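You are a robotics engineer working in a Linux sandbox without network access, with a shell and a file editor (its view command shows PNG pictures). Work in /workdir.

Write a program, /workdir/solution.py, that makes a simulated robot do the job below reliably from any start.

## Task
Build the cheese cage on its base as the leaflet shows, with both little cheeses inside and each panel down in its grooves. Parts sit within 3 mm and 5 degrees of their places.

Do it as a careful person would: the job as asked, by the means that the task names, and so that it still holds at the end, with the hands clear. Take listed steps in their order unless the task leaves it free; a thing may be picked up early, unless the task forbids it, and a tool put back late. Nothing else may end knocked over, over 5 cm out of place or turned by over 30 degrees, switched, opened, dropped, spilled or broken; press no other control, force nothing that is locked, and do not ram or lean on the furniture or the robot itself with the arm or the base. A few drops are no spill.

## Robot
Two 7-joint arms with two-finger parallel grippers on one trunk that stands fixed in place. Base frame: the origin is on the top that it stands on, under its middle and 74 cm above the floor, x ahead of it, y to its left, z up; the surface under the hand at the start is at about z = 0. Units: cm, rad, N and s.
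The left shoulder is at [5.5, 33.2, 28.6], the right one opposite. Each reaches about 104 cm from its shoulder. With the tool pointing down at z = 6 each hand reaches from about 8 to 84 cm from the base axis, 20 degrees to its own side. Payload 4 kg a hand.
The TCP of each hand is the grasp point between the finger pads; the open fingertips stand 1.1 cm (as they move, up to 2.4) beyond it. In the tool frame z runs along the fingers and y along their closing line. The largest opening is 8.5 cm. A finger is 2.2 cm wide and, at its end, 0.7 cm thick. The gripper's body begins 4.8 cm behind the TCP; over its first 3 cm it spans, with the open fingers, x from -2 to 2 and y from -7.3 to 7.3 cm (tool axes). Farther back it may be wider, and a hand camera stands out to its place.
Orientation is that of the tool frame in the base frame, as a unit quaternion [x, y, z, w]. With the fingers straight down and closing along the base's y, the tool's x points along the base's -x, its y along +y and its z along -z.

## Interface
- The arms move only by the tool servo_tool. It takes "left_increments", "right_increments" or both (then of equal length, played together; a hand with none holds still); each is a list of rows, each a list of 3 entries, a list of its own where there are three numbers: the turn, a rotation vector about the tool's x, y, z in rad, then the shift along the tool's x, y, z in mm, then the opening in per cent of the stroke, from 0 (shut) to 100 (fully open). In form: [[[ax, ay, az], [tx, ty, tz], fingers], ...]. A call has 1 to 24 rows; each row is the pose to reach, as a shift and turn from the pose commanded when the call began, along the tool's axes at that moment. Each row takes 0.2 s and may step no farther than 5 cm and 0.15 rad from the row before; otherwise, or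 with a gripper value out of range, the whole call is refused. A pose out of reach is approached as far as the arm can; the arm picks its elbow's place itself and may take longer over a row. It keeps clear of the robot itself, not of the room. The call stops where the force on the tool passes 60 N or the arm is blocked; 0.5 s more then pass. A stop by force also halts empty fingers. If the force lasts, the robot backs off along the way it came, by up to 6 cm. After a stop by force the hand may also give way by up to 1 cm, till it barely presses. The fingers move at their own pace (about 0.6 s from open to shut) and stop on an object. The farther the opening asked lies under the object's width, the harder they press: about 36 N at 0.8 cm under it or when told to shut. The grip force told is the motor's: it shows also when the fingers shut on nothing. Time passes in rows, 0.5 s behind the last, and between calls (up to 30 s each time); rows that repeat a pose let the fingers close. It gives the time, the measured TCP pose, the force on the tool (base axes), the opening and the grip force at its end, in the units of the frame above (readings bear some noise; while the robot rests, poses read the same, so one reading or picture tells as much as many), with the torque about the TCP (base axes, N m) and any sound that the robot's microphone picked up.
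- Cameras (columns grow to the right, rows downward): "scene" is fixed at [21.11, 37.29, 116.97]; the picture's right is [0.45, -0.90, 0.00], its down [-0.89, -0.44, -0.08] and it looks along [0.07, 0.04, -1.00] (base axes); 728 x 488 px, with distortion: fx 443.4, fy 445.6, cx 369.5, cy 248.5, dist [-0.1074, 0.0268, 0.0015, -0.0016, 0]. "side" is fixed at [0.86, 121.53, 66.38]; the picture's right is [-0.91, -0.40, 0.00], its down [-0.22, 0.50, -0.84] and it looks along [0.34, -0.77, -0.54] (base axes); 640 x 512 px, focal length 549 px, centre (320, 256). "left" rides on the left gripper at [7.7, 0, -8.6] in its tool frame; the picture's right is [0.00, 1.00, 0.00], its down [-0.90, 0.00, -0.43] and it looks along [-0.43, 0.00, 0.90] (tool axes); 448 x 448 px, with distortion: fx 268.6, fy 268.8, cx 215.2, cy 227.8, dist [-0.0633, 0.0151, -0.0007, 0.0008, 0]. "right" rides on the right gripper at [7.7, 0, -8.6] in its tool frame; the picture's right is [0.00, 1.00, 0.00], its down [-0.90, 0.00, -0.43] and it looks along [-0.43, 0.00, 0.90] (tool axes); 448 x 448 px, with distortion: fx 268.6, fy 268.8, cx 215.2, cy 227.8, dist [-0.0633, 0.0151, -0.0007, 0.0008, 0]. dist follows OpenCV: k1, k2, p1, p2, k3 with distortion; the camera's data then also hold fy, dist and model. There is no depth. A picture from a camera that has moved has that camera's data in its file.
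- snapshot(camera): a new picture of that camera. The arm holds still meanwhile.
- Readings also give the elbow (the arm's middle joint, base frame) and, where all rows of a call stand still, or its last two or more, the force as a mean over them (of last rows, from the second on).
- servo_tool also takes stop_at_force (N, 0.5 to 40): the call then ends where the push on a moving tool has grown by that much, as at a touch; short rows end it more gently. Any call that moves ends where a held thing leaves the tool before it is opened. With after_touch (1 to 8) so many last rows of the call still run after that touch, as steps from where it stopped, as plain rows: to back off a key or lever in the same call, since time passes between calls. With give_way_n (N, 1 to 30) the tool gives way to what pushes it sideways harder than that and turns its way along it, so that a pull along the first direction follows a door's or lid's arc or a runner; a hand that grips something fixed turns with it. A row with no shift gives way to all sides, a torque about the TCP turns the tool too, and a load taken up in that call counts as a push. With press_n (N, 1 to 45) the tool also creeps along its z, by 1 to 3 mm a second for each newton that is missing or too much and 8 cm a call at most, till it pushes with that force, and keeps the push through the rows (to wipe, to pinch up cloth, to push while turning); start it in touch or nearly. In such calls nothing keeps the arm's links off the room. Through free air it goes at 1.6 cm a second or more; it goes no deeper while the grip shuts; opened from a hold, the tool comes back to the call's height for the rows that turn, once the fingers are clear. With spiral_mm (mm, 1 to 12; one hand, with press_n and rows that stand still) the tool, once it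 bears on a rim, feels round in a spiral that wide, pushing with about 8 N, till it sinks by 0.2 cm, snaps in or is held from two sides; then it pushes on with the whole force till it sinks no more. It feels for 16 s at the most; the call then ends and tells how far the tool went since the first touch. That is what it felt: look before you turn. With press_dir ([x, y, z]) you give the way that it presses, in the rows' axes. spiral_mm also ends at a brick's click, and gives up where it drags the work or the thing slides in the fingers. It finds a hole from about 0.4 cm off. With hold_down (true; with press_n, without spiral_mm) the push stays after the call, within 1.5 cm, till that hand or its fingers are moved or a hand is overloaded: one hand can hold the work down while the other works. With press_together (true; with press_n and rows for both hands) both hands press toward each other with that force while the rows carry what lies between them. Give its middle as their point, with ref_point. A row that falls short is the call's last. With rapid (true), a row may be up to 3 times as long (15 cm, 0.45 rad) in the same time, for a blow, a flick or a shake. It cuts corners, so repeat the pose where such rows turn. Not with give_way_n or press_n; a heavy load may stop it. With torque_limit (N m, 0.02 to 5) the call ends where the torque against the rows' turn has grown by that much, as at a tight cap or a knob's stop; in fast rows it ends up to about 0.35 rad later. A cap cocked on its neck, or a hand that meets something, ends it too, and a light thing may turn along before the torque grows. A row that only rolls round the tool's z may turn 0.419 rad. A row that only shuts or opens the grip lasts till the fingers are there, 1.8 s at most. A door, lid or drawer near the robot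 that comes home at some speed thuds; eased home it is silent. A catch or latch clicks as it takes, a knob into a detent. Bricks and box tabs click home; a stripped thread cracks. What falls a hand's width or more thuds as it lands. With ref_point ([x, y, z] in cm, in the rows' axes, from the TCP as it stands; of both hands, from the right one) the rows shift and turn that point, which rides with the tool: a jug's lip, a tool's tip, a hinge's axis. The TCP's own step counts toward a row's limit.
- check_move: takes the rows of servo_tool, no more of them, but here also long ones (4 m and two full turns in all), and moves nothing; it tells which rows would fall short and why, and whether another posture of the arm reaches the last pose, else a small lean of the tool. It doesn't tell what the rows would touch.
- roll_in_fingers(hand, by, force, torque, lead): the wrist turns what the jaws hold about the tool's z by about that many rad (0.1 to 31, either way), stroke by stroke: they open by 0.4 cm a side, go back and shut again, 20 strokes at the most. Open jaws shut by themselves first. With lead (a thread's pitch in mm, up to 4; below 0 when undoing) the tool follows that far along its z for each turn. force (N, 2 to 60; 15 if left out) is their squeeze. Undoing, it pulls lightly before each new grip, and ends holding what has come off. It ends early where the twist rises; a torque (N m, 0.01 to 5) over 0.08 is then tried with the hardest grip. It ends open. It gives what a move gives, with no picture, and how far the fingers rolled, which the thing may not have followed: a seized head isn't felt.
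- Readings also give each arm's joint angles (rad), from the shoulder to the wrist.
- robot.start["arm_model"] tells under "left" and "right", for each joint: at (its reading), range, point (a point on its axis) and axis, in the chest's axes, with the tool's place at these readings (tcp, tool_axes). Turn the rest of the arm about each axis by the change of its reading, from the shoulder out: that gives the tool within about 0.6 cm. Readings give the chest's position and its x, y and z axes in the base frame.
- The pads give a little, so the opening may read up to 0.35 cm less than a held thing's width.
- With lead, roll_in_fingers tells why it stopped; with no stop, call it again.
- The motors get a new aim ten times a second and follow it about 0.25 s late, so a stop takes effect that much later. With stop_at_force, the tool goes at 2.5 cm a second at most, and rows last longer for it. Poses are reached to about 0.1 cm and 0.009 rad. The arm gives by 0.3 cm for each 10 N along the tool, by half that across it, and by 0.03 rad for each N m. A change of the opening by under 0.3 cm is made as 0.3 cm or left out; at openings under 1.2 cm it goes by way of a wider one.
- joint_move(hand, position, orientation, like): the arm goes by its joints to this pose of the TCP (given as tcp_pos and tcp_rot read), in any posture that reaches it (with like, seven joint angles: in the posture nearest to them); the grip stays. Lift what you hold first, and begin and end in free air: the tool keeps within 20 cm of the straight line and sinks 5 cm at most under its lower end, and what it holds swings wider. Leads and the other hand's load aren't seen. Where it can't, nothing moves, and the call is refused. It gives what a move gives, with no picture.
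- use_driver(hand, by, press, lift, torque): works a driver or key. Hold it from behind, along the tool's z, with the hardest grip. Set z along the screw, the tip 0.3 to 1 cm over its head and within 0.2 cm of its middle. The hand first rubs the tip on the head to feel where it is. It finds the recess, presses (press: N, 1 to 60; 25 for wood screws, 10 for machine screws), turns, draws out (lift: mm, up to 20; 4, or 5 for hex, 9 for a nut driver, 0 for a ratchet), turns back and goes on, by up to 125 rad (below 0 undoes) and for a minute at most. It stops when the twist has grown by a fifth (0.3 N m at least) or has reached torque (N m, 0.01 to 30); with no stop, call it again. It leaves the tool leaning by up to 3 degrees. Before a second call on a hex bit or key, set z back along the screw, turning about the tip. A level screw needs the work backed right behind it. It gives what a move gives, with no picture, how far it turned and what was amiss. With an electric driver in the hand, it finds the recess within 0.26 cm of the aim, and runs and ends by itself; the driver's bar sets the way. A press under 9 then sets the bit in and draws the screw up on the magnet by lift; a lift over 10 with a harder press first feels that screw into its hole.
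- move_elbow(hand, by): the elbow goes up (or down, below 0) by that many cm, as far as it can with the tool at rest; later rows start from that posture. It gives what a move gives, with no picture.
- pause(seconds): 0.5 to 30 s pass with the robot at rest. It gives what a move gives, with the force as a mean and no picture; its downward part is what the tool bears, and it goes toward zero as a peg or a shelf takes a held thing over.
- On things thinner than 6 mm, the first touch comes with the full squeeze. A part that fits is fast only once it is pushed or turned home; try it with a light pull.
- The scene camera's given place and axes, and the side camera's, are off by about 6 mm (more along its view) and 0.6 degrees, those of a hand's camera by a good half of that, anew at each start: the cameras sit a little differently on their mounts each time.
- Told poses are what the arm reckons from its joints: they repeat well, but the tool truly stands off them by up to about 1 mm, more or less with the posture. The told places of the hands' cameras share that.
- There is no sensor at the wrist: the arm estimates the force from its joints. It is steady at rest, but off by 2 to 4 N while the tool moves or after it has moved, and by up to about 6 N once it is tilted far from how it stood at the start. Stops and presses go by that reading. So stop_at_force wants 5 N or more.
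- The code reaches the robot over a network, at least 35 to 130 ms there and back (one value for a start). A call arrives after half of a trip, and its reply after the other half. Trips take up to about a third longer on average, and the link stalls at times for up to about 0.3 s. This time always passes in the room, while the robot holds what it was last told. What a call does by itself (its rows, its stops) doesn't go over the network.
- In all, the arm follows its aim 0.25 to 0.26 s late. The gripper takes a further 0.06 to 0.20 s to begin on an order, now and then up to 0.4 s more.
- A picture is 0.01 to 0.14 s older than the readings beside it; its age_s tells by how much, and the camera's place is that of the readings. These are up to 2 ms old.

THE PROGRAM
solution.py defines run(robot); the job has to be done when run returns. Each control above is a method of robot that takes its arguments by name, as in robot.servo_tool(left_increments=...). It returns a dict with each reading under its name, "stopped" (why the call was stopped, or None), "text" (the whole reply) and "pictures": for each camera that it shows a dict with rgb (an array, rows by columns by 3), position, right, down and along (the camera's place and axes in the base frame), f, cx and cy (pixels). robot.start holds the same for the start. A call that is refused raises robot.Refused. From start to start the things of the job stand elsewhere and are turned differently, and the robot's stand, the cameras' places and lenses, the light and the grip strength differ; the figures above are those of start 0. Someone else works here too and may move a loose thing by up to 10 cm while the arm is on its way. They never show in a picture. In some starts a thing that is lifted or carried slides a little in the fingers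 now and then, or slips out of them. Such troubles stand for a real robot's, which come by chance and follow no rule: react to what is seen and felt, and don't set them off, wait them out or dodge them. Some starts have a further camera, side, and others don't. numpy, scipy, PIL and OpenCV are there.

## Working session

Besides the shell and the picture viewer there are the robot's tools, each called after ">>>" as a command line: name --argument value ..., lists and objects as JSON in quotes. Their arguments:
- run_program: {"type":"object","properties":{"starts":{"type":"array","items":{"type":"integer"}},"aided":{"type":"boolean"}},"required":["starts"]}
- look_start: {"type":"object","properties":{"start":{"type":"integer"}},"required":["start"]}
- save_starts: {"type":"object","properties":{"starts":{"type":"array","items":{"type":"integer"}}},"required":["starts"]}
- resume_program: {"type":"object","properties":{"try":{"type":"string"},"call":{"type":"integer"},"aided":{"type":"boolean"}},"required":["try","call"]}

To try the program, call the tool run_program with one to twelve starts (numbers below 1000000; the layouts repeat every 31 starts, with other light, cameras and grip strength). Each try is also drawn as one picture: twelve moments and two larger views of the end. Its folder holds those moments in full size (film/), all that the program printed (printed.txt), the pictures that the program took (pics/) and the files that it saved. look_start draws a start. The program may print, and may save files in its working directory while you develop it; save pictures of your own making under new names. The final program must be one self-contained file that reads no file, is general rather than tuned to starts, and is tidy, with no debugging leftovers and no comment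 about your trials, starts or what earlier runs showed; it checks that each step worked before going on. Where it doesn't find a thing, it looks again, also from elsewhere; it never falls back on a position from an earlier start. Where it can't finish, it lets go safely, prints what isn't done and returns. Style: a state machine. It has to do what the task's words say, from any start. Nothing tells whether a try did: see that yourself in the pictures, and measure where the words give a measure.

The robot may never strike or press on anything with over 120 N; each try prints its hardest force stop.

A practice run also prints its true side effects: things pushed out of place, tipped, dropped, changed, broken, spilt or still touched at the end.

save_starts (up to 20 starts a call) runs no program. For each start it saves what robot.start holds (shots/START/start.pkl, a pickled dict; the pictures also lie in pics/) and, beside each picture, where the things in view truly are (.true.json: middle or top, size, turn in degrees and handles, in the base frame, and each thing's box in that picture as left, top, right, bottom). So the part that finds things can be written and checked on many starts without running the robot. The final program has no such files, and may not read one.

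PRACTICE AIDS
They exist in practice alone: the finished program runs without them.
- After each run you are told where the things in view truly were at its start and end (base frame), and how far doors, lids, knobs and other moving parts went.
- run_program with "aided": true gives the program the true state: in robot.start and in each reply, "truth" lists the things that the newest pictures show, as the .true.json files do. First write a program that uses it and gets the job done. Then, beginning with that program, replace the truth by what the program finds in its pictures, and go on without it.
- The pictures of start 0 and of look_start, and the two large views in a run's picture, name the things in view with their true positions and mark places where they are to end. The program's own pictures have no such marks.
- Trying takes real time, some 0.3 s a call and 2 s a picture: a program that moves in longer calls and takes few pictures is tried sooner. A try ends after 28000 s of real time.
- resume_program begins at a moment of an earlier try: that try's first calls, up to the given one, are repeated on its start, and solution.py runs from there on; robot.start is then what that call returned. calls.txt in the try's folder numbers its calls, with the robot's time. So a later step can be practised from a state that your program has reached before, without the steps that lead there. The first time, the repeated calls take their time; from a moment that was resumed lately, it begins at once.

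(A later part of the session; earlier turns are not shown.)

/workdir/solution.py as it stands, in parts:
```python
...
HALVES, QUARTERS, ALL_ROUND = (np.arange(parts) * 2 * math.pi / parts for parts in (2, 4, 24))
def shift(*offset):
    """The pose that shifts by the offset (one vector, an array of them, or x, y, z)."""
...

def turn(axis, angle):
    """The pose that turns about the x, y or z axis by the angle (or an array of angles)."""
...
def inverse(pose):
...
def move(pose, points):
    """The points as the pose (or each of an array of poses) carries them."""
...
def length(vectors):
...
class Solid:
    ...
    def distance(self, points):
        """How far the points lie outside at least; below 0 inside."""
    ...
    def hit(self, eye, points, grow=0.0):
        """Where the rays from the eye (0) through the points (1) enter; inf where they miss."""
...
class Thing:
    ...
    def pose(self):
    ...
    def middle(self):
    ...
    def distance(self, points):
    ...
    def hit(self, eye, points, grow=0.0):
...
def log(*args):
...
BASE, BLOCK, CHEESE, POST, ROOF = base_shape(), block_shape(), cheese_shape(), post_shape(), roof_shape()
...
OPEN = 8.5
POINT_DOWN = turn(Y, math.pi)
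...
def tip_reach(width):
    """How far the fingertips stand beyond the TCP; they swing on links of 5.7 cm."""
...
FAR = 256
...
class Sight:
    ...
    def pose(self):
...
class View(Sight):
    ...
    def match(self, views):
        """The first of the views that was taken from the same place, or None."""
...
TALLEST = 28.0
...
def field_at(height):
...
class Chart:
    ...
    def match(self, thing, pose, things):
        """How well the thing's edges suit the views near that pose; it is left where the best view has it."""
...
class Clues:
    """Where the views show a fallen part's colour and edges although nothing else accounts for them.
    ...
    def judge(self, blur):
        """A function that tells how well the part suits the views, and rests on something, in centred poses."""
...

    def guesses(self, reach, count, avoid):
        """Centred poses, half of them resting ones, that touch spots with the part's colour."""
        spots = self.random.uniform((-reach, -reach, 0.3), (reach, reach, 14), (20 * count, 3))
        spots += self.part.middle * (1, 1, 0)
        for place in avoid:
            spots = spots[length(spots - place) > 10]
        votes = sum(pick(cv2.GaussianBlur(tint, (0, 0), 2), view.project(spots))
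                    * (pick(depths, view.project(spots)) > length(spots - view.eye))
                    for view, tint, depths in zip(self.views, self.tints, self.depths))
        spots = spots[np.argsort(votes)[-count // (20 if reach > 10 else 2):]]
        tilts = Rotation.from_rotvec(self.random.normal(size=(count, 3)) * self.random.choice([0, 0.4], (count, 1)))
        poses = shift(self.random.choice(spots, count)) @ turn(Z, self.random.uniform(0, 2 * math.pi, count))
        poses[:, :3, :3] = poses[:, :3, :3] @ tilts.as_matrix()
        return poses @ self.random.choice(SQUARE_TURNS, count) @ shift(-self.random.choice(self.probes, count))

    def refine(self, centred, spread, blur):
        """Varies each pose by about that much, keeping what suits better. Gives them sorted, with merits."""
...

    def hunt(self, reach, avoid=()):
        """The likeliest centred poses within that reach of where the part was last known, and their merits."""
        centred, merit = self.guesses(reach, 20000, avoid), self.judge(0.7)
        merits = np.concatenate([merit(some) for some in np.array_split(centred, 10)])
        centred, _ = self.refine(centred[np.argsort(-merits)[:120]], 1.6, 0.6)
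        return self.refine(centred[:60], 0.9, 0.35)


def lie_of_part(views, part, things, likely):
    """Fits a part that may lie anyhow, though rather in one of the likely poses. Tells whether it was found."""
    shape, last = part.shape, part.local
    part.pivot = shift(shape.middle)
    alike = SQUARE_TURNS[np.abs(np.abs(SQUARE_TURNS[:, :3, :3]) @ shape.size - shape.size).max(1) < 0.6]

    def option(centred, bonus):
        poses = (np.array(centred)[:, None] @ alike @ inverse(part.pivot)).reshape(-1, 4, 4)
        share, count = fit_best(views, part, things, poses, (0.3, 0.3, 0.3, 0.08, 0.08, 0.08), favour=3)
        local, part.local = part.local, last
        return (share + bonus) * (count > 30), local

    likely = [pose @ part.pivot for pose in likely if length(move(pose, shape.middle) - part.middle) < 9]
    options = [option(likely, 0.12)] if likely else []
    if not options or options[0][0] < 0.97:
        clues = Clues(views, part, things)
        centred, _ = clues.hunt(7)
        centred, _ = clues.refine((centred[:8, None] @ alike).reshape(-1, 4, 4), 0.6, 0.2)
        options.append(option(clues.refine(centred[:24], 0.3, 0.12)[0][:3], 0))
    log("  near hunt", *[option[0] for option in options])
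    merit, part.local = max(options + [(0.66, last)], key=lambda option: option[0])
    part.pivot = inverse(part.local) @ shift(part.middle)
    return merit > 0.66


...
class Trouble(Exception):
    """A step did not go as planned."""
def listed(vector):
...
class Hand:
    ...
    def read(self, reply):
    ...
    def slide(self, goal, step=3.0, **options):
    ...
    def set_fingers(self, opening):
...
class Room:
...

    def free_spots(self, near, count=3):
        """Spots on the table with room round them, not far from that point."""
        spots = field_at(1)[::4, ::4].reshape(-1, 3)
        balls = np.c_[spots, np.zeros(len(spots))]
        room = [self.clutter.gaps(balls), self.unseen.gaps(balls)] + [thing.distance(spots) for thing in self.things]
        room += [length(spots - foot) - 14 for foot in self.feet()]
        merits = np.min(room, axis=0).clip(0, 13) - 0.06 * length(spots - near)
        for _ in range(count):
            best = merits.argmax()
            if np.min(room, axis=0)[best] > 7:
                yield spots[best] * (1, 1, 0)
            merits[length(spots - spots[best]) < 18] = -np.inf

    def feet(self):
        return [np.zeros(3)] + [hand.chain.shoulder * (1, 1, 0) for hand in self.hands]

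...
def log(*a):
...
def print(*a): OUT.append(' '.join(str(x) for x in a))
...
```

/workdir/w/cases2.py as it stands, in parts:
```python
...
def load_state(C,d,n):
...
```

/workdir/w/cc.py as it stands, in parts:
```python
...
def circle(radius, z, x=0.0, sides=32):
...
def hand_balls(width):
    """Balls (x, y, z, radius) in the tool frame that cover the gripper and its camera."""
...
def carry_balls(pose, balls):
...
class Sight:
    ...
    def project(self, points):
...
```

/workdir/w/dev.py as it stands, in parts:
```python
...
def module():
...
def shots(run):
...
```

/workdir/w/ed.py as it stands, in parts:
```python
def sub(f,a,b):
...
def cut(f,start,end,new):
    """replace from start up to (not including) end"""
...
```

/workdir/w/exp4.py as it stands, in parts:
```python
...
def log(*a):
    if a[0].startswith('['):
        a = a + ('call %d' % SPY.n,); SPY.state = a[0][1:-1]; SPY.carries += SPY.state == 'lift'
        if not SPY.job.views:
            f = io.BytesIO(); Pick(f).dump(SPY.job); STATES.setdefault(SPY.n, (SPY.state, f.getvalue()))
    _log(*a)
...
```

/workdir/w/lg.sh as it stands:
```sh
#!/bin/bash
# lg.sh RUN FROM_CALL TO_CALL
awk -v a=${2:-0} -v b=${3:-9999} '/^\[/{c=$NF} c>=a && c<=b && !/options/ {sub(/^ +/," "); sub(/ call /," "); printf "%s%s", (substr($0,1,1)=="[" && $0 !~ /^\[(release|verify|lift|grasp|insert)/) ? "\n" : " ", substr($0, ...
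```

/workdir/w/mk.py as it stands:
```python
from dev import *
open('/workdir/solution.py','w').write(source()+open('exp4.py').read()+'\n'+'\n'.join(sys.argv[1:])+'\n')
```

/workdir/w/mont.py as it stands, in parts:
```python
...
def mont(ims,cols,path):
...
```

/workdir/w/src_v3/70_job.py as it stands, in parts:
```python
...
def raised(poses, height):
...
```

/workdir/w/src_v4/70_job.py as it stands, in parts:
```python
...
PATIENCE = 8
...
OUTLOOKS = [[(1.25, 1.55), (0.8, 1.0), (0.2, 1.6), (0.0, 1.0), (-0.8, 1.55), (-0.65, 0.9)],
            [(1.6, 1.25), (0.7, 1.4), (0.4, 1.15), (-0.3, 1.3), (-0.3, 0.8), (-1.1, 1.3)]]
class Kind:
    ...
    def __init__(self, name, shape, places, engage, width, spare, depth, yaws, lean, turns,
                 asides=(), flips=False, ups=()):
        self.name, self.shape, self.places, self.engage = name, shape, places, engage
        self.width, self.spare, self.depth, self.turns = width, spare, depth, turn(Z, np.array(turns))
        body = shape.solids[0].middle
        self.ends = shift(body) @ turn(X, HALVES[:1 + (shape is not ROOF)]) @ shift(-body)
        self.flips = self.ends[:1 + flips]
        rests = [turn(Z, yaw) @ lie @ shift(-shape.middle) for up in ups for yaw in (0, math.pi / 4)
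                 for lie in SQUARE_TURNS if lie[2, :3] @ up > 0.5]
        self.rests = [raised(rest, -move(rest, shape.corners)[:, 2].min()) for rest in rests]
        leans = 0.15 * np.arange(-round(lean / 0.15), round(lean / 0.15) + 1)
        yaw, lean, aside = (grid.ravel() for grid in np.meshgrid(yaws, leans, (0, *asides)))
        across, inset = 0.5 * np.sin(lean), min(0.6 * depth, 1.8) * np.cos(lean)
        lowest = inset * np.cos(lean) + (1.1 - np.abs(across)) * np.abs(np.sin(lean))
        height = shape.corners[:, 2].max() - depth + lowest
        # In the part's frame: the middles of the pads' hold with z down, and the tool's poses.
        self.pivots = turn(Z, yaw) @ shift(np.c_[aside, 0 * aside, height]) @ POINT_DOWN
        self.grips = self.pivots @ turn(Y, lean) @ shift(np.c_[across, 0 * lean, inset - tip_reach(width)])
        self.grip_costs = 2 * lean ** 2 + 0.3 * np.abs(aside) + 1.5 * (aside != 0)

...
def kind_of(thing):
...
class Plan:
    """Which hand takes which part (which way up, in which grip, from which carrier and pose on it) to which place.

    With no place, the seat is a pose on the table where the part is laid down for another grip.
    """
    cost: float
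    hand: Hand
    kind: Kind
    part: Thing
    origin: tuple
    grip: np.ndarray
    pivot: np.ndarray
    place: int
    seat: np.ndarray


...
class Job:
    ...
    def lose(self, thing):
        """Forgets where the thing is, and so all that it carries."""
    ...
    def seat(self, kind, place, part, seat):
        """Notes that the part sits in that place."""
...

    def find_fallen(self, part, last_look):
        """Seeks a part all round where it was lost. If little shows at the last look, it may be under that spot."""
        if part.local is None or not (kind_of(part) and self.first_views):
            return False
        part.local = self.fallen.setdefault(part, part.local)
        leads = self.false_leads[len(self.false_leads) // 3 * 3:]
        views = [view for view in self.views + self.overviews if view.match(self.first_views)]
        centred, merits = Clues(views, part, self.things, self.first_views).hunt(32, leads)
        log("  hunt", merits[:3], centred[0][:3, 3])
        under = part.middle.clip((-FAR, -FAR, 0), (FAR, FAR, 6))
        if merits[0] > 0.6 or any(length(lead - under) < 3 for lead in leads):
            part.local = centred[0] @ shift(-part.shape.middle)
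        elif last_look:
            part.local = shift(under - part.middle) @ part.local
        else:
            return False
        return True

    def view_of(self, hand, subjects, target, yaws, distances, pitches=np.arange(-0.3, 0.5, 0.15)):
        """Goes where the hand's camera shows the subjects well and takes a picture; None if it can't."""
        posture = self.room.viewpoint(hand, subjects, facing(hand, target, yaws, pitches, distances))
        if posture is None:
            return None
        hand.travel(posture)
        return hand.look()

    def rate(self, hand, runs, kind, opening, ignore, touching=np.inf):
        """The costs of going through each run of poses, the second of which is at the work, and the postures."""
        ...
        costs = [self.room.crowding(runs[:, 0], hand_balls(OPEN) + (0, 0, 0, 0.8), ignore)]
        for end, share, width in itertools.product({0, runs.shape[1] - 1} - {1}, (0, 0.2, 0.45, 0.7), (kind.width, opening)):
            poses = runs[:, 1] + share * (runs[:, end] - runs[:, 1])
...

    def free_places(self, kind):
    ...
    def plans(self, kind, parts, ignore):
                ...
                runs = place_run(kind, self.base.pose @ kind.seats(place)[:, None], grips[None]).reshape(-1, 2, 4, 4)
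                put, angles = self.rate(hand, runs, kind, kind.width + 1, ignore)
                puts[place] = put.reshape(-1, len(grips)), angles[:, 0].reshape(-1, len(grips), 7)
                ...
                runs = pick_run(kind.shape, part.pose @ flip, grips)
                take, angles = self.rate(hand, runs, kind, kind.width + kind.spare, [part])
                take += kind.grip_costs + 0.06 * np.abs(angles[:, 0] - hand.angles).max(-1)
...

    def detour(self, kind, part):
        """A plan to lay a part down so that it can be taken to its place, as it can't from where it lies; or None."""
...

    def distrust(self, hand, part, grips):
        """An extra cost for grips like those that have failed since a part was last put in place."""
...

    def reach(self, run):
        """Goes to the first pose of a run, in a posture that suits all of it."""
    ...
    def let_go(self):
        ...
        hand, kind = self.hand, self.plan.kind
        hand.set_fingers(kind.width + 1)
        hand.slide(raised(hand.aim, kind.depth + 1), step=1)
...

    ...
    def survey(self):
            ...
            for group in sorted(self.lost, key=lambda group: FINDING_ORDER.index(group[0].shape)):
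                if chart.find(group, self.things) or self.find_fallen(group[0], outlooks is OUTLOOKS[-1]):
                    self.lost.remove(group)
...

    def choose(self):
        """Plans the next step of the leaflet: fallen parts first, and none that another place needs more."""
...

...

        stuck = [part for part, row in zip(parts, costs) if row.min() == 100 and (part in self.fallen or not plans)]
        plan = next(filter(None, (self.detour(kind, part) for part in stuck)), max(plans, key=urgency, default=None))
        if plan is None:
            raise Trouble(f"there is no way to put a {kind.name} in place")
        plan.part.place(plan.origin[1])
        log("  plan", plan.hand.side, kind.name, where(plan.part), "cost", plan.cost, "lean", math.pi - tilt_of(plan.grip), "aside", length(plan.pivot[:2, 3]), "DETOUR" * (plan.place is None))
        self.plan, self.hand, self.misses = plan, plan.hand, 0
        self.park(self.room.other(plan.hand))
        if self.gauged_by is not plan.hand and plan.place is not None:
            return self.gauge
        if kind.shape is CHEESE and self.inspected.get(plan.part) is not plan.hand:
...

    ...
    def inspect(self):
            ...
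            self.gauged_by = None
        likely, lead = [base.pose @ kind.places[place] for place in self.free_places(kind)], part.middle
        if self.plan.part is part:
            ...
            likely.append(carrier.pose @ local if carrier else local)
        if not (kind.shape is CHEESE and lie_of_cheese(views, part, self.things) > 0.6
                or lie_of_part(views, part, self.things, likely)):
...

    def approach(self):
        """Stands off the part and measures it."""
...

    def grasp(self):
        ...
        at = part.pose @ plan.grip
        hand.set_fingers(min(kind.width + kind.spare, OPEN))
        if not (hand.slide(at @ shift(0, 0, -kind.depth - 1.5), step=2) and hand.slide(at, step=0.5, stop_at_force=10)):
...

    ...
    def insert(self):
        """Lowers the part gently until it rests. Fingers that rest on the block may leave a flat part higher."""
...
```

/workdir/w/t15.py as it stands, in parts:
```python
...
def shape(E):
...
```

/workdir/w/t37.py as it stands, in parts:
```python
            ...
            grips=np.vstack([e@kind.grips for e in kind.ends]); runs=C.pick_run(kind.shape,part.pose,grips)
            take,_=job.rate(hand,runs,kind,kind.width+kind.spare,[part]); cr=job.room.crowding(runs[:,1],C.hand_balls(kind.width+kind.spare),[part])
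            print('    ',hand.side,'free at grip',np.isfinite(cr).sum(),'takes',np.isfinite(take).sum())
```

View /workdir/w/a.png

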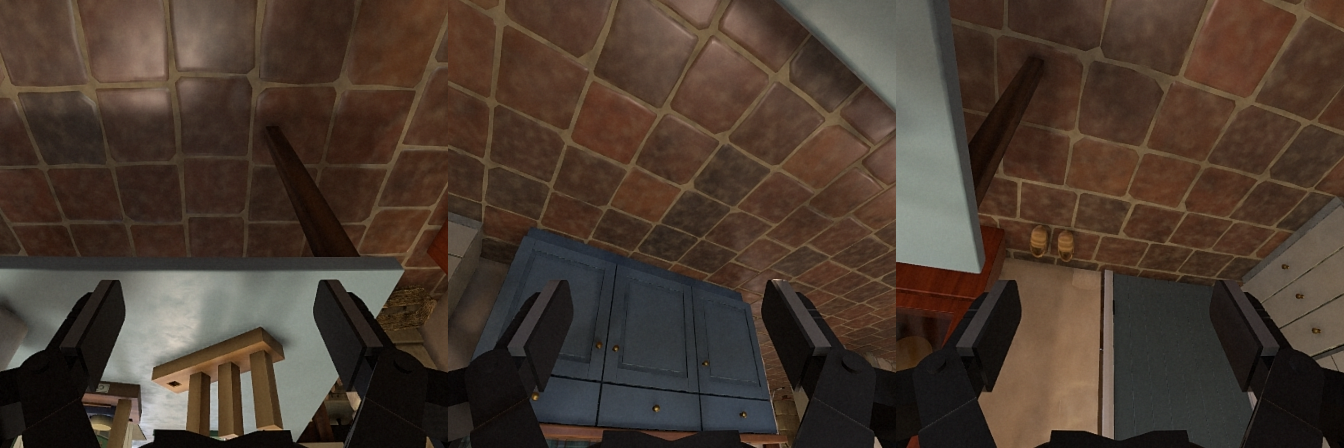

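```bash
cd /workdir/w; cat ed.py; sed -n 1,92p src/30_arm.py; grep -n "def hit" -A14 src/10_geometry.py | head -60; grep -n "^ALL_ROUND\|^QUARTERS\|^HALVES\|^POINT_DOWN" src/*.py; grep -n "def move" -A6 src/10_geometry.py
```

```text
def sub(f,a,b):
    f=[p for p in __import__('glob').glob('/workdir/w/src/'+f+'*')][0]
    s=open(f).read(); assert s.count(a)==1,(f,s.count(a),a); open(f,'w').write(s.replace(a,b))
def cut(f,start,end,new):
    """replace from start up to (not including) end"""
    f=[p for p in __import__('glob').glob('/workdir/w/src/'+f+'*')][0]
    s=open(f).read(); assert s.count(start)==1,(f,s.count(start),start); i=s.index(start); j=s.index(end,i+1) if end else len(s); open(f,'w').write(s[:i]+new+s[j:])

# ----------------------------------------------------------------------------- the arms

OPEN = 8.5
POINT_DOWN = turn(Y, math.pi)
TWISTS = np.array([0, 0.45, -0.45, 0.9, -0.9, 1.4, -1.4])


def tip_reach(width):
    """How far the fingertips stand beyond the TCP; they swing on links of 5.7 cm."""
    return 2.4 - 5.7 + math.sqrt(5.7 ** 2 - (width / 2 - 0.55) ** 2)


@functools.lru_cache
def hand_shape(width):
    """What the gripper hides from its own camera."""
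    h, tip = width / 2, tip_reach(width)
    solids = [Solid(*box(2.1, 3.8, -9, -5.9))]
    for side in (1, -1):
        def slab(half_x, *plan):
            return Solid([(x, side * y, z) for x in (half_x, -half_x) for y, z in plan])
        solids.append(slab(1.1, (h + 0.1, tip - 0.1), (h + 0.7, tip - 0.1), (h + 1.1, tip - 1.2),
                           (h + 1.5, tip - 4.4), (h + 0.1, tip - 4.4)))
        solids.append(slab(1.9, (h + 0.2, tip - 4.6), (h + 2.6, tip - 4.8), (7, -7), (7, -8.5),
                           (0.6, -8.5), (0.6, -6.5)))
    return Shape(None, solids, outline(rectangle(1, 1, -5)))


def open_jaws_shape():
    """The edges of the pads, the links and the palm that the hand's own camera sees."""
    edges = np.array([[(1.1, 4.87, 0.79), (1.1, 4.42, 0.79)], [(1.1, 4.87, -2.6), (1.1, 4.42, -2.6)],
                      [(1.1, 4.91, -0.25), (1.1, 4.91, -2.5)], [(0.6, 4.26, 1.135), (-0.5, 4.26, 1.135)],
                      [(-1.085, 4.26, 0.6), (-1.085, 4.26, -2.4)], [(1.68, 2.84, -4.98), (1.7, 2.0, -5.96)],
                      [(1.005, 1.25, -4.795), (1.005, 0.8, -4.795)], [(1.01, 0.6, -4.85), (1.02, 0.1, -4.99)]])
    return Shape(None, [Solid(*box(1, 1, -8, -7))], np.vstack([edges, edges * (1, -1, 1)]), step=0.08)


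def hand_balls(width):
    """Balls (x, y, z, radius) in the tool frame that cover the gripper and its camera."""
    h, tip = width / 2, tip_reach(width)
    balls = [(0, 0, -10.5, 4.2), (0, 0, -14.5, 4.6), (8, 0, -10.3, 3.2), (6, 0, -14, 3.6)]
    for side in (1, -1):
        balls += [(x, side * (h + 0.35), tip - 0.45, 0.45) for x in (-0.7, 0, 0.7)]
        balls += [(x, side * (h + 0.75), tip - 1.7, 0.75) for x in (-0.45, 0.45)]
        balls += [(0, side * (h + 1.2), tip - 3.4, 1.2), (0, side * (h + 1.7), tip - 5.3, 1.8),
                  (0, side * 5.2, -6.8, 2.1), (0, side * 1.9, -7.4, 2.7)]
    return np.array(balls)


def rod_balls(start, end, radius, count):
    """Balls along a rod (or along each of an array of rods)."""
    along = np.linspace(0, 1, count)[:, None]
    middles = np.asarray(start, float)[..., None, :] * (1 - along) + np.asarray(end, float)[..., None, :] * along
    return np.concatenate([middles, np.full(middles.shape[:-1] + (1,), radius)], -1)


@functools.lru_cache
def load_balls(shape):
    """Small balls that fill a part."""
    low, high = shape.corners.min(0) + 0.25, shape.corners.max(0) - 0.25
    grid = np.array(list(itertools.product(
        *(np.linspace(a, b, max(2, math.ceil((b - a) / 2.2) + 1)) for a, b in zip(low, high)))))
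    inside = np.min([solid.distance(grid) for solid in shape.solids], axis=0) < 0.4
    return np.c_[grid[inside], np.full(inside.sum(), 0.3)]


def carry_balls(pose, balls):
    middles = move(pose, balls[:, :3])
    return np.concatenate([middles, np.broadcast_to(balls[:, 3:], middles.shape[:-1] + (1,))], -1)


def ball_gap(moving, fixed):
    """The least gap between two sets of balls, for each set in an array of them."""
    gaps = length(moving[..., :, None, :3] - fixed[..., None, :, :3])
    return (gaps - moving[..., :, None, 3] - fixed[..., None, :, 3]).min((-1, -2))


class Balls:
    """Balls that hide what lies behind them."""

    def __init__(self, balls):
        self.middles, self.radii = balls[:, :3], balls[:, 3]

    def hit(self, eye, points, grow=0.0):
        along = unit(points - eye) @ (self.middles - eye).T
        through = (length(self.middles - eye) ** 2 - along ** 2 < (self.radii + grow) ** 2) & (along > 0)
        return np.where(through, along, np.inf).min(-1) / length(points - eye)


MAST = np.vstack([rod_balls((0, 0, 2), (0, 0, 9), 5.6, 3), rod_balls((4, 0, 11), (-10, 0, 11), 3.8, 4),
                  rod_balls((0, 0, 14), (-30, 0, 85), 4.0, 14)])

134:    def hit(self, eye, points, grow=0.0):
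135-        """Where the rays from the eye (0) through the points (1) enter; inf where they miss."""
136-        height = self.normals @ eye + self.offsets - grow
137-        rate = (points - eye) @ self.normals.T
138-        cut = -height / np.where(np.abs(rate) < 1e-9, 1e-9, rate)
139-        enter = np.where(rate <= -1e-9, cut, 0).max(-1)
140-        leave = np.where(rate > -1e-9, cut, np.inf).min(-1)
141-        return np.where(enter < leave, enter, np.inf)
142-
143-
144-def along_edges(edges, step):
145-    """Points along the edges, about a step apart, and the edges' directions there."""
146-    points, tangents = [], []
147-    for start, end in edges:
148-        count = max(1, round(length(end - start) / step))
--
212:    def hit(self, eye, points, grow=0.0):
213-        back = inverse(self.pose)
214-        eye, points = move(back, eye), move(back, points)
215-        return np.min([solid.hit(eye, points, grow) for solid in self.shape.solids], axis=0)
216-
src/10_geometry.py:22:HALVES, QUARTERS, ALL_ROUND = (np.arange(parts) * 2 * math.pi / parts for parts in (2, 4, 24))
src/30_arm.py:5:POINT_DOWN = turn(Y, math.pi)
63:def move(pose, points):
64-    """The points as the pose (or each of an array of poses) carries them."""
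65-    if pose.ndim == 2:
66-        return points @ pose[:3, :3].T + pose[:3, 3]
67-    return points @ np.swapaxes(pose[..., :3, :3], -1, -2) + pose[..., None, :3, 3]
68-
69-
```

```bash
cd /workdir/w; cat > e.py <<'E'
from ed import *
# room
cut('60','    def free_spots(self','    def feet(self):','''    def space(self, points, ignore=()):
        """Each point's distance from the things, the clutter and the table's edge; and the same with the robot."""
        balls = np.insert(points, 3, 0, axis=-1)
        gaps = np.min([self.clutter.gaps(balls), self.unseen.gaps(balls)]
                      + [thing.distance(points) for thing in self.things if thing not in ignore], axis=0)
        return gaps, np.min([gaps] + [length(points - foot) - 14 for foot in self.feet()], axis=0)

    def free_spots(self, near, count=3):
        """Spots on the table with room round them, not far from that point."""
        spots = field_at(1)[::4, ::4].reshape(-1, 3)
        _, room = self.space(spots)
        merits = room.clip(0, 13) - 0.06 * length(spots - near)
        for _ in range(count):
            best = merits.argmax()
            if room[best] > 7:
                yield spots[best] * (1, 1, 0)
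            merits[length(spots - spots[best]) < 18] = -np.inf

    def ways_out(self, part):
        """Shifts along the table that give a part more room and take it against nothing, the best first."""
        shifts = move(turn(Z, ALL_ROUND), np.outer((4, 7, 10), X)).reshape(-1, 1, 3)
        swept = move(part.pose, part.shape.points[::3]) + np.linspace(0, 1, 8)[:, None, None, None] * shifts
        gaps, room = (values.min(-1) for values in self.space(swept, [part]))
        gains = (room[-1].clip(max=8) - room[0] - 0.1 * length(shifts[:, 0])) * (gaps > gaps[0].clip(max=0.5) - 0.3).all(0)
        return [shifts[k, 0] for k in np.argsort(-gains) if gains[k] > 0.5]

''')
# hunt
sub('50','''    def guesses(self, reach, count, avoid):''','''    def guesses(self, reach, count, allowed):''')
sub('50','''        for place in avoid:
            spots = spots[length(spots - place) > 10]
''','''        spots = spots[allowed(spots)]
''')
cut('50','    def hunt(self','\n\ndef lie_of_part','''    def hunt(self, reach, allowed=lambda points: points[:, 2] < TALLEST):
        """The likeliest centred poses within that reach of where the part was last known, and their merits."""
        centred, merit = self.guesses(reach, 20000, allowed), self.judge(0.7)
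        merits = np.concatenate([merit(some) for some in np.array_split(centred, 10)])
        centred, _ = self.refine(centred[np.argsort(-merits)[:120]], 1.6, 0.6)
        return self.refine(centred[np.argsort(~allowed(centred[:, :3, 3]), kind="stable")[:60]], 0.9, 0.35)
''')
sub('50','''    likely = [pose @ part.pivot for pose in likely if length(move(pose, shape.middle) - part.middle) < 9]
    options = [option(likely, 0.12)] if likely else []''','''    options = [option(likely @ part.pivot, 0.12)] if likely else []''')
cut('70','    def find_fallen(self','    def view_of(self','''    def likely_poses(self, part, reach):
        """Where a fallen part is most apt to be, within that reach: in a place, or where it was taken from."""
        kind = kind_of(part)
        poses = [self.base.pose @ kind.places[place] for place in self.free_places(kind)]
        if self.plan.part is part:
            carrier, local = self.plan.origin
            poses.append(carrier.pose @ local if carrier else local)
        return [pose for pose in poses if length((move(pose, part.shape.middle) - part.middle)[:2]) < reach]

    def find_fallen(self, part, chart, last_look):
        """Seeks a part all round where it was lost. If little shows at the last look, it may be under that spot."""
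        if part.local is None or not (kind_of(part) and self.first_views):
            return False
        part.local = lost_at = self.fallen.setdefault(part, part.local)
        leads = np.reshape(self.false_leads[len(self.false_leads) // 3 * 3:], (-1, 1, 3))
        if not len(leads) and any(chart.match(part, pose, self.things) > 0.72 for pose in self.likely_poses(part, 5)):
            return True
        part.local = lost_at

        def allowed(points):
            return (self.room.unseen.gaps(np.c_[points * (1, 1, 0), points[:, 0] * 0]) > -2) & (length(points - leads) > 9).all(0)

        views = [view for view in chart.views if view.match(self.first_views)]
        centred, merits = Clues(views, part, self.things, self.first_views).hunt(32, allowed)
        log("  hunt", merits[:3], centred[0][:3, 3])
        under = part.middle.clip((-FAR, -FAR, 0), (FAR, FAR, 6))
        if merits[0] > 0.6 or not allowed(under[None])[0]:
            part.local = centred[0] @ shift(-part.shape.middle)
        elif last_look:
            part.local = shift(under - part.middle) @ part.local
        else:
            return False
        return True

''')
sub('70','self.find_fallen(group[0], outlooks is OUTLOOKS[-1])','self.find_fallen(group[0], chart, outlooks is OUTLOOKS[-1])')
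cut('70','        likely, lead = [base.pose','        if not (kind.shape is CHEESE and lie_of','''        likely, lead = self.likely_poses(part, 12), part.middle
''')
# rate with widths
sub('70','def rate(self, hand, runs, kind, opening, ignore, touching=np.inf):','def rate(self, hand, runs, widths, ignore, touching=np.inf):')
sub('70','(0, 0.2, 0.45, 0.7), (kind.width, opening)):','(0, 0.2, 0.45, 0.7), widths):')
s=open('src/70_job.py').read()
s=s.replace('kind, kind.width + 1, ','kind.putting, ').replace('kind, kind.width + kind.spare, ','kind.taking, ')
s=s.replace('hand.set_fingers(min(kind.width + kind.spare, OPEN))','hand.set_fingers(kind.taking[1])').replace('hand.set_fingers(kind.width + 1)','hand.set_fingers(kind.putting[1])')
open('src/70_job.py','w').write(s)
sub('70','''        self.width, self.spare, self.depth, self.turns = width, spare, depth, turn(Z, np.array(turns))
''','''        self.width, self.depth, self.turns = width, depth, turn(Z, np.array(turns))
        self.taking, self.putting = (width, min(width + spare, OPEN)), (width, width + 1)
''')
sub('70','''    With no place, the seat is a pose on the table where the part is laid down for another grip.
''','''    With no place, the seat is a pose on the table where the part is laid down for another grip;
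    with no pivot either, it is drawn there under the fingertips.
''')
sub('70','''    def distrust(self''','''    def rescue(self, kind, part):
        """A plan to draw a part that the fingers can't get round into the open; or None."""
        above = part.middle + 20 * Z
        top = above - 20 * Z * part.hit(above, part.middle[None])
        yaw, lean = (grid.ravel() for grid in np.meshgrid(ALL_ROUND, np.arange(-0.9, 1, 0.3)))
        touches = shift(top) @ turn(Z, yaw) @ POINT_DOWN @ turn(Y, lean) @ shift(-tip_reach(0) * Z)
        for way in self.room.ways_out(part)[:12]:
            runs, options = np.stack([raised(touches, 8), touches, shift(way) @ touches], 1), []
            for hand in self.room.hands:
                grips = inverse(part.pose) @ touches
                costs = self.rate(hand, runs, [0], [part])[0] + 2 * lean ** 2 + self.distrust(hand, part, grips)
                options.append(Plan(costs.min(), hand, kind, part, (None, part.local),
                                    grips[costs.argmin()], None, None, shift(way) @ part.pose))
            plan = min(options, key=lambda plan: plan.cost)
            if np.isfinite(plan.cost):
                return plan
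        return None

    def distrust(self''')
sub('70','''        plan = next(filter(None, (self.detour(kind, part) for part in stuck)), max(plans, key=urgency, default=None))
        if plan is None:
''','''        ways = (self.detour(kind, part) or part in self.fallen and self.rescue(kind, part) for part in stuck)
        plan = next(filter(None, ways), max(plans, key=urgency, default=None))
        if plan is None:
            for part in set(stuck) & set(self.fallen):
                self.false_leads.append(part.middle)
                self.lose(part)
''')
sub('70','''"aside", length(plan.pivot[:2, 3]), "DETOUR" * (plan.place is None))''','''"DETOUR" * (plan.place is None), "DRAG" * (plan.pivot is None))''')
sub('70','''        if self.gauged_by is not plan.hand and plan.place is not None:
''','''        if plan.pivot is None:
            return self.drag
        if self.gauged_by is not plan.hand and plan.place is not None:
''')
sub('70','''    def approach(self):''','''    def drag(self):
        """Presses the shut fingers on a part that is hemmed in, and draws it along the table."""
        plan, hand, part = self.plan, self.hand, self.plan.part
        touch, way = part.pose @ plan.grip, plan.seat[:3, 3] - part.pose[:3, 3]
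        self.reach(np.array([raised(touch, 8), touch, shift(way) @ touch]))
        hand.set_fingers(0)
        if not hand.slide(raised(touch, 1), step=1, stop_at_force=10):
            raise Trouble(f"the fingers met something over the {plan.kind.name}")
        hand.slide(raised(touch, -1), step=0.2, stop_at_force=6)
        hand.slide(shift(way) @ hand.aim, step=0.5, press_n=10, press_dir=listed(-hand.aim[2, :3]))
        log("  dragged", way, hand.pose[:3, 3] - touch[:3, 3], hand.force, hand.stopped)
        hand.aim = hand.pose
        hand.slide(raised(hand.aim, 10), step=2)
        hand.set_fingers(OPEN)
        self.fallen[part] = part.local = shift(way / 2) @ part.local
        self.setbacks.append(plan)
        self.troubles += 1
        del self.inspected[part]
        return self.inspect if self.troubles <= PATIENCE else self.finish

    def approach(self):''')
E
python3 e.py && python3 mk.py && python3 undef.py ../solution.py; sed -i 's/kind,kind.width+kind.spare,\[part\]/kind.taking,[part]/; s/kind.width+kind.spare/kind.taking[1]/; s/else .DETOUR. if p.place/else "DRAG" if p.pivot is None else "DETOUR" if p.place/' t37.py; cat > t40.py <<'E'
from cases2 import *
import time
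C=module()
for run in sys.argv[1:]:
    d=shots(run); L=open(f'/workdir/runs/{run}/log.txt').read().split('\n'); i=next(i for i,l in enumerate(L) if 'no way' in l); n=int(L[i-1].split()[-1])
    job=load_state(C,d,n); job.park=lambda h:None; job.inspected.update({p:job.hand for p in job.fallen}); t=time.process_time()
    try: print(run,n,job.choose().__name__,job.plan.seat[:3,3]-job.plan.part.pose[:3,3],time.process_time()-t)
    except C.Trouble as e: print(run,n,e)
E
python3 t40.py 030_start204 030_start205
```

```text
undefined {'RESUME': 2298, 'HOOK': 2304}
unused ['BLOCK_TOP', 'CHEESE_RADIUS', 'CHEESE_TOP', 'POST_HALF', 'persistent_id', 'persistent_load', 'sys']
  plan left draining block [29.85 43.48  0.91] -16 t0 cost 0.19 lean 0.30 DETOUR DRAG
030_start204 128 drag [2.59 9.66 0.  ] 1.0444983700000001
  plan right post [11.86 30.96  1.32] 19 t90 cost 1.23 lean 1.32 DETOUR DRAG
030_start205 461 drag [ 1.04 -3.86  0.  ] 1.9990237300000002
```

```bash
cd /workdir/w; python3 mk.py "RESUME=('030_start204',128)"; sed -n '126,130p' ../runs/030_start204/calls.txt | cut -c1-150
```

```text
126 274.6 s snapshot
127 277.8 s joint_move
128 277.9 s snapshot
129 287.7 s servo_tool
130 289.4 s servo_tool
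```

>>> resume_program --try "030_start204" --call 128 --aided true

```text
start 204: the program ran to its end; ended at 278 s after 0 calls; force stops 0; side effects: none; picture: runs/031_start204/film.png
truly, at the start (base frame, cm): cheese cage base middle [25.7, 32.6, 1.6], turned 168.0 degrees; grooved post middle [19.6, 66.6, 6.6], turned -104.0 degrees; grooved post middle [18.1, 60.8, 6.6], turned -104.0 degrees; grooved post middle [16.6, 55.0, 6.6], turned -104.0 degrees; grooved post middle [15.1, 49.2, 6.6], turned -104.0 degrees; draining block middle [34.2, 54.3, 0.9], turned 85.0 degrees; little cheese middle [37.3, 7.7, 1.1], turned -72.0 degrees; little cheese middle [37.4, -15.7, 1.1], turned 156.0 degrees; long gauze panel middle [22.3, 2.3, 5.6], turned 0.0 degrees; long gauze panel middle [22.3, 6.7, 5.6], turned 0.0 degrees; short gauze panel middle [22.4, 11.1, 5.6], turned 0.0 degrees; short gauze panel middle [22.4, 15.5, 5.6], turned 0.0 degrees; cage roof middle [55.2, 62.0, 2.7], turned -18.0 degrees; post holder middle [17.3, 57.9, 1.2], turned -104.0 degrees; panel holder middle [22.3, 8.9, 1.1], turned 0.0 degrees; small beech board middle [24.0, -9.0, 0.4], turned -90.0 degrees
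truly, at the end (base frame, cm): cheese cage base middle [25.7, 32.6, 1.6], turned 168.0 degrees; grooved post middle [19.6, 66.6, 6.6], turned -104.0 degrees; grooved post middle [18.1, 60.8, 6.6], turned -104.0 degrees; grooved post middle [16.6, 55.0, 6.6], turned -104.0 degrees; grooved post middle [15.1, 49.2, 6.6], turned -104.0 degrees; draining block middle [29.9, 43.5, 0.9], turned -16.0 degrees; little cheese middle [37.3, 7.7, 1.1], turned -72.0 degrees; little cheese middle [37.4, -15.7, 1.1], turned 156.0 degrees; long gauze panel middle [22.3, 2.3, 5.6], turned 0.0 degrees; long gauze panel middle [22.3, 6.7, 5.6], turned 0.0 degrees; short gauze panel middle [22.4, 11.1, 5.6], turned 0.0 degrees; short gauze panel middle [22.4, 15.5, 5.6], turned 0.0 degrees; cage roof middle [55.2, 62.0, 2.7], turned -18.0 degrees; panel holder middle [22.3, 8.9, 1.1], turned 0.0 degrees; post holder middle [17.3, 57.9, 1.2], turned -104.0 degrees; leaflet middle [59.6, 17.2, 13.3], turned -93.0 degrees
placed 0 misses 0 cpu 1 | CRASH File "solution.py", line 2291, in log / f = io.BytesIO(); Pick(f).dump(SPY.job); STATES.setdef
```

```bash
cd /workdir/w; tail -8 ../runs/031_start204/log.txt
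```

```text
         ~~~~~~~^^
  File "solution.py", line 1574, in run
    log(f"[{state.__name__}]", self.plan.kind.name if self.plan else "")
    ~~~^^^^^^^^^^^^^^^^^^^^^^^^^^^^^^^^^^^^^^^^^^^^^^^^^^^^^^^^^^^^^^^^^
  File "solution.py", line 2291, in log
    f = io.BytesIO(); Pick(f).dump(SPY.job); STATES.setdefault(SPY.n, (SPY.state, f.getvalue()))
                      ~~~~~~~~~~~~^^^^^^^^^
AttributeError: Can't get local object 'run.<locals>.survey'
```

```bash
cd /workdir/w; sed -i "s/        if not SPY.job.views:/        if not SPY.job.views and 'survey' not in vars(SPY.job):/" exp4.py; python3 mk.py "RESUME=('030_start204',128)"
```

```text
(no output)
```

>>> resume_program --try "030_start204" --call 128 --aided true

```text
start 204: the program ran to its end; ended at 1120 s after 466 calls; force stops 0; side effects: none; picture: runs/032_start204/film.png
truly, at the start (base frame, cm): cheese cage base middle [25.7, 32.6, 1.6], turned 168.0 degrees; grooved post middle [19.6, 66.6, 6.6], turned -104.0 degrees; grooved post middle [18.1, 60.8, 6.6], turned -104.0 degrees; grooved post middle [16.6, 55.0, 6.6], turned -104.0 degrees; grooved post middle [15.1, 49.2, 6.6], turned -104.0 degrees; draining block middle [34.2, 54.3, 0.9], turned 85.0 degrees; little cheese middle [37.3, 7.7, 1.1], turned -72.0 degrees; little cheese middle [37.4, -15.7, 1.1], turned 156.0 degrees; long gauze panel middle [22.3, 2.3, 5.6], turned 0.0 degrees; long gauze panel middle [22.3, 6.7, 5.6], turned 0.0 degrees; short gauze panel middle [22.4, 11.1, 5.6], turned 0.0 degrees; short gauze panel middle [22.4, 15.5, 5.6], turned 0.0 degrees; cage roof middle [55.2, 62.0, 2.7], turned -18.0 degrees; post holder middle [17.3, 57.9, 1.2], turned -104.0 degrees;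 panel holder middle [22.3, 8.9, 1.1], turned 0.0 degrees; small beech board middle [24.0, -9.0, 0.4], turned -90.0 degrees
truly, at the end (base frame, cm): cheese cage base middle [25.7, 32.6, 1.6], turned 168.0 degrees; grooved post middle [34.2, 36.6, 6.8], turned 168.0 degrees; draining block middle [25.8, 32.6, 3.5], turned -11.0 degrees; little cheese middle [28.8, 32.0, 4.9], turned 96.0 degrees; little cheese middle [22.9, 33.2, 4.9], turned 82.0 degrees; long gauze panel middle [26.9, 38.0, 7.6], turned 169.0 degrees; long gauze panel middle [24.6, 27.3, 7.6], turned -12.0 degrees; short gauze panel middle [33.0, 31.3, 7.6], turned 78.0 degrees; short gauze panel middle [18.5, 34.2, 7.6], turned 78.0 degrees; cage roof middle [25.7, 32.7, 14.2], turned -11.0 degrees
placed 12 misses 0 cpu 78 | ?? call 138 draining block [31.8, 52.1, 0.9] -8.0 0 err [ 0.66  3.79 -0.01] | ?? call 183 little cheese [45.6, 10.0, 1.1] -72.0 0 err [8.37 2.29 0.01] | grasp: the cheese is not where it was | The cheese cage is built.
```

```bash
cd /workdir/w; ./lg.sh 032_start204 128 160 | cut -c1-300; python3 mk.py "RESUME=('030_start205',461)"
```

```text
[survey] draining block 128
[choose] draining block 128  plan left draining block [29.85 43.48  0.91] -16 t0 cost 0.19 lean 0.30 DETOUR DRAG
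[drag] draining block 128  dragged [2.59 9.66 0.  ] [ 2.64  9.52 -0.01] [ 1.  -4.4  9.2] None
[inspect] draining block 136  viewpoint 1.43  ?? 138 draining block [31.8, 52.1, 0.9] -8.0 0 err [ 0.66  3.79 -0.01]   viewpoint 1.59  viewpoint 2.88  best (0.21 348) (0.19 337) (0.15 560) (0.15 561)  best (0.92 682) (0.92 682) (0.92 682) (0.92 682) (0.92 682) (0.92 682)  near hunt 0.33 0.92  lies [
[choose] draining block 142  plan left draining block [31.75 52.06  0.92] 172 t0 cost 0.74 lean 0.45  
[gauge] draining block 142  viewpoint 0.10  gauged (0.81 323)
[choose] draining block 144  plan left draining block [31.75 52.06  0.92] 172 t0 cost 0.72 lean 0.45  
[approach] draining block 144  sight (0.91 243)  at [31.8  52.12  0.92] 172 t0 off 0.09 [grasp] draining block 147  sight (0.81 329)  at [31.77 52.1   0.92] 172 t0 off 0.07  shut 5.79 [1.4 0.1 2.1] None [lift] draining block 153  lifted 5.79 [ 1.5 -1.2 -1.3] None  held 5.79 0.89 [-0.18  0.07  0.   -
[carry] draining block 156
[align] draining block 158  held 5.79 0.93 [-0.17  0.08 -0.   -0.  ] slid 0.02  base (0.77 180) [-0.04  0.02 -0.  ]
[engage] draining block 160
```

>>> resume_program --try "030_start205" --call 461 --aided true

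```text
start 205: the program ran to its end; ended at 1452 s after 268 calls; force stops 0; side effects: none; picture: runs/033_start205/film.png
truly, at the start (base frame, cm): cheese cage base middle [26.5, 29.8, 1.6], turned -14.0 degrees; grooved post middle [22.8, 66.3, 6.6], turned -101.0 degrees; grooved post middle [21.7, 60.4, 6.6], turned -101.0 degrees; grooved post middle [20.6, 54.5, 6.6], turned -101.0 degrees; grooved post middle [19.5, 48.6, 6.6], turned -101.0 degrees; draining block middle [33.9, 63.5, 0.9], turned -99.0 degrees; little cheese middle [13.2, -9.3, 1.5], turned 12.0 degrees; little cheese middle [28.7, -15.1, 1.1], turned 67.0 degrees; long gauze panel middle [27.8, 1.9, 5.6], turned 0.0 degrees; long gauze panel middle [27.8, 6.3, 5.6], turned 0.0 degrees; short gauze panel middle [27.8, 10.7, 5.6], turned 0.0 degrees; short gauze panel middle [27.8, 15.1, 5.6], turned 0.0 degrees; cage roof middle [50.3, 58.5, 2.7], turned -112.0 degrees; panel holder middle [27.8, 8.5, 1.1], turned 0.0 degrees; leaflet middle [59.5, 16.8, 13.3], turned -70.0 degrees; post holder middle [21.1, 57.5, 1.2], turned -101.0 degrees
truly, at the end (base frame, cm): cheese cage base middle [26.5, 29.8, 1.6], turned -14.0 degrees; grooved post middle [20.6, 36.9, 6.8], turned -104.0 degrees; grooved post middle [18.0, 26.3, 6.8], turned -14.0 degrees; grooved post middle [32.5, 22.8, 6.8], turned 77.0 degrees; grooved post middle [35.1, 33.4, 6.8], turned 166.0 degrees; draining block middle [26.6, 29.9, 3.5], turned 166.0 degrees; little cheese middle [29.2, 29.2, 4.9], turned 43.0 degrees; little cheese middle [23.9, 30.6, 4.9], turned -127.0 degrees; long gauze panel middle [25.2, 24.6, 7.6], turned -14.0 degrees; long gauze panel middle [27.8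, 35.2, 7.6], turned -14.0 degrees; short gauze panel middle [19.3, 31.7, 7.6], turned 76.0 degrees; short gauze panel middle [33.7, 28.1, 7.6], turned 76.0 degrees; cage roof middle [26.5, 29.9, 14.2], turned 166.0 degrees
placed 12 misses 0 cpu 74 | !! call 470 servo_tool stopped in row 6 (right hand): the arm was blocked (hand on the robot' | ?? call 476 grooved post [12.9, 27.0, 1.3] -3.0 90 err [ 0.52 -2.02 -0.02] | ?? call 496 grooved post [12.9, 17.2, 1.3] -3.0 90 err [ 0.05 -4.9   0.08] | The cheese cage is built.
```

```bash
cd /workdir/w; ./lg.sh 033_start205 461 530 | cut -c1-330; grep -m1 "blocked" ../runs/033_start205/log.txt;  grep -h -m1 -o "blocked.*" ../runs/033_start205/*.txt | head -3
```

```text
[survey] post 461
[choose] post 461  plan right post [11.86 30.96  1.32] 19 t90 cost 1.23 lean 1.32 DETOUR DRAG
[drag] post 463  !! 470 servo_tool stopped in row 6 (right hand): the arm was blocked (hand on the robot'  dragged [ 1.04 -3.86  0.  ] [ 0.92 -3.44  0.61] [-1.   6.1  9.5] None
[inspect] post 473  viewpoint 1.41  ?? 476 grooved post [12.9, 27.0, 1.3] -3.0 90 err [ 0.52 -2.02 -0.02]   viewpoint 2.66  viewpoint 4.78  best (0.35 401) (0.37 488) (0.31 382) (0.35 554) (0.32 479) (0.37 643)  best (0.86 618) (0.86 618) (0.86 618) (0.78 681) (0.78 681) (0.77 681)  near hunt 0.47 0.86  lies [12.85 27.1   1.22] 
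[choose] post 484  plan right post [12.85 27.1   1.22] -8 t90 cost 1.60 lean 1.59 DETOUR DRAG
[drag] post 485  dragged [ -0. -10.   0.] [ 0.01 -9.67  0.43] [-1.   3.   9.5] None
[inspect] post 493  viewpoint 1.59  ?? 496 grooved post [12.9, 17.2, 1.3] -3.0 90 err [ 0.05 -4.9   0.08]   viewpoint 2.11  viewpoint 4.93  best (0.19 380) (0.23 442) (0.19 416) (0.20 435) (0.17 420) (0.22 501)  best (0.90 844) (0.90 844) (0.90 844) (0.87 637) (0.87 637) (0.87 637)  near hunt 0.31 0.90  lies [12.85 17.33  1.21] 
[choose] post 501  plan left post [12.85 17.33  1.21] 163 t90 cost 8.39 lean 1.35 DETOUR 
[approach] post 505  sight (0.98 168)  at [12.83 17.23  1.21] 163 t90 off 0.10 [grasp] post 509  sight (0.96 244)  at [12.85 17.26  1.21] 163 t90 off 0.04  shut 2.58 [-1.8  0.3  0.3] None [lift] post 515  lifted 2.58 [-0.7 -1.1 -1.6] None  held 2.58 0.97 [ 0.02  0.   -0.    0.  ] slid 0.04
[carry] post 518
[put_back] post 518
[choose] post 528
[inspect] post 528  viewpoint 1.52  viewpoint 2.08  viewpoint 1.61  best (0.95 592) (0.86 577) (0.91 428) (0.77 571) (0.81 413) (0.72 554)  near hunt 1.07  lies [33.07 46.01  1.32] 179 t90
   !! call 470 servo_tool stopped in row 6 (right hand): the arm was blocked (hand on the robot'
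blocked (hand on the robot'
blocked (hand on the robot' | ?? call 476 grooved post [12.9, 27.0, 1.3] -3.0 90 err [ 0.52 -2.02 -0.02] | ?? call 496 grooved post [12.9, 17.2, 1.3] -3.0 90 err [ 0.05 -4.9   0.08] | The cheese cage is built.
```

View /workdir/runs/033_start205/film.png

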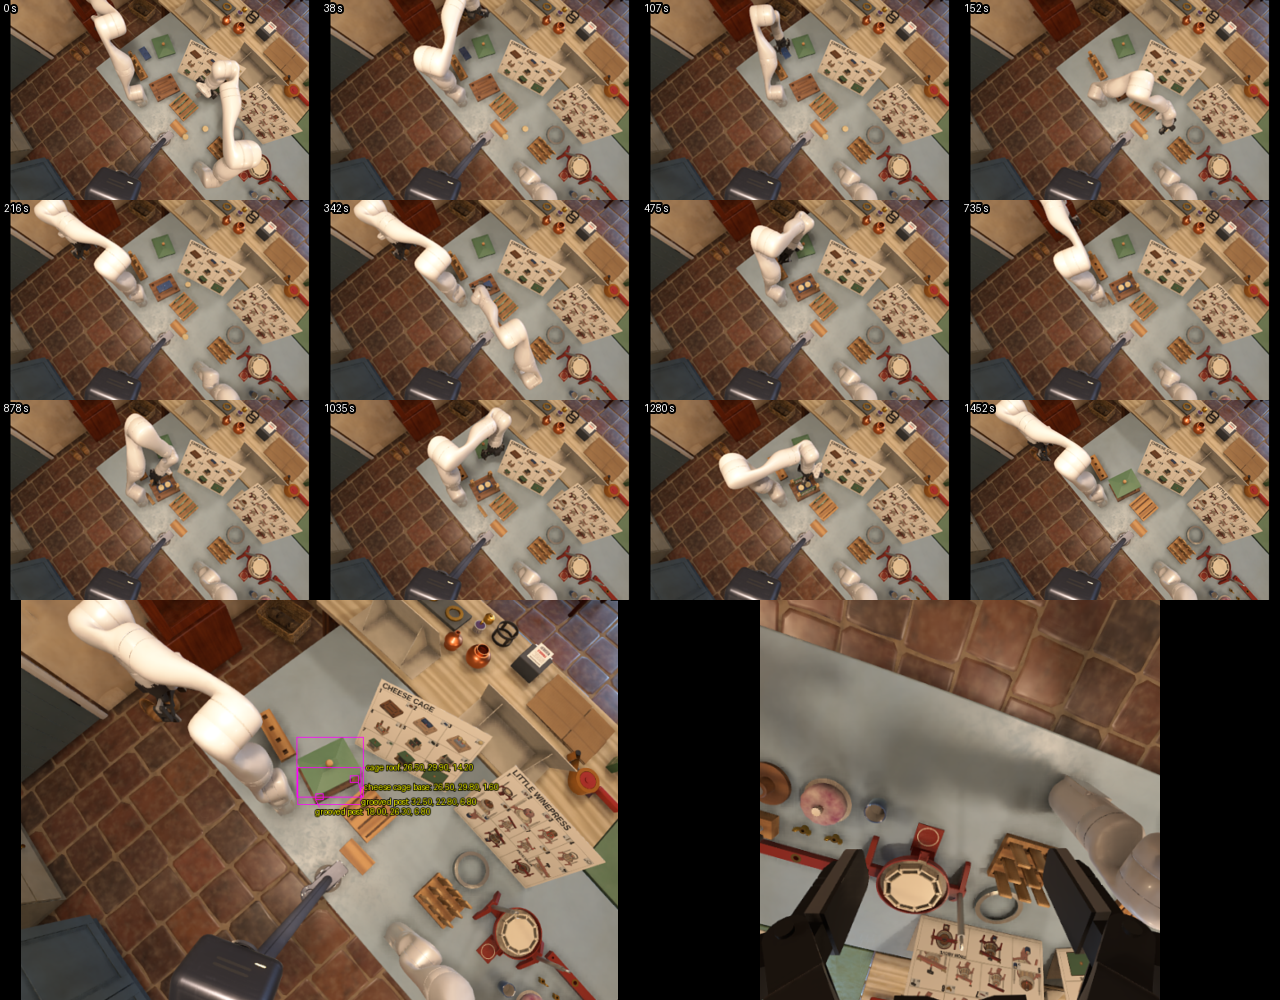

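```bash
cd /workdir/w; cat > t41.py <<'E'
from cases2 import *
C=module(); d=shots('033_start205'); job=load_state(C,d,463); p=job.plan
touch=p.part.pose@p.grip; way=p.seat[:3,3]-p.part.pose[:3,3]; col=job.room.hands[0].chain.column
print(touch.round(2)); 
for f in (0,.75,1):
    B=C.carry_balls(C.shift(way*f)@touch,C.hand_balls(0)); g=np.linalg.norm(B[:,None,:3]-col[None,:,:3],axis=-1).min(1)-5.2-B[:,3]; k=np.argsort(g)[:3]; print(f,g[k],B[k].round(1).tolist())
S=[s for s in d['shots'] if 473<s['n']<484]
ims=[]
for s in S:
    v=view_of(C,job,s); im=s['pic']['rgb'].copy()
    for z in (0,2,5,10,15):
        for u in v.project(np.array([[col[0,0]+5.2*np.cos(a),col[0,1]+5.2*np.sin(a),z] for a in np.arange(0,6.28,.1)])): cv2.circle(im,tuple(int(x) for x in u.round()),1,(255,0,255),-1)
    ims.append(im)
mont(ims,3,'a.png')
E
python3 t41.py
```

```text
[[ 0.71 -0.5  -0.49 13.02]
 [-0.41 -0.87  0.28 30.28]
 [-0.56  0.   -0.83  4.55]
 [ 0.    0.    0.    1.  ]]
0 [0.4  0.53 0.79] [[11.4, 30.8, 3.4, 0.4], [11.8, 31.4, 3.4, 0.4], [12.0, 30.0, 4.3, 0.8]]
0.75 [2.44 2.52 2.89] [[12.5, 28.5, 3.4, 0.4], [12.2, 27.9, 3.4, 0.4], [13.5, 28.4, 4.3, 0.8]]
1 [3.21 3.34 3.63] [[12.8, 27.6, 3.4, 0.4], [12.4, 27.0, 3.4, 0.4], [13.8, 27.4, 4.3, 0.8]]
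```

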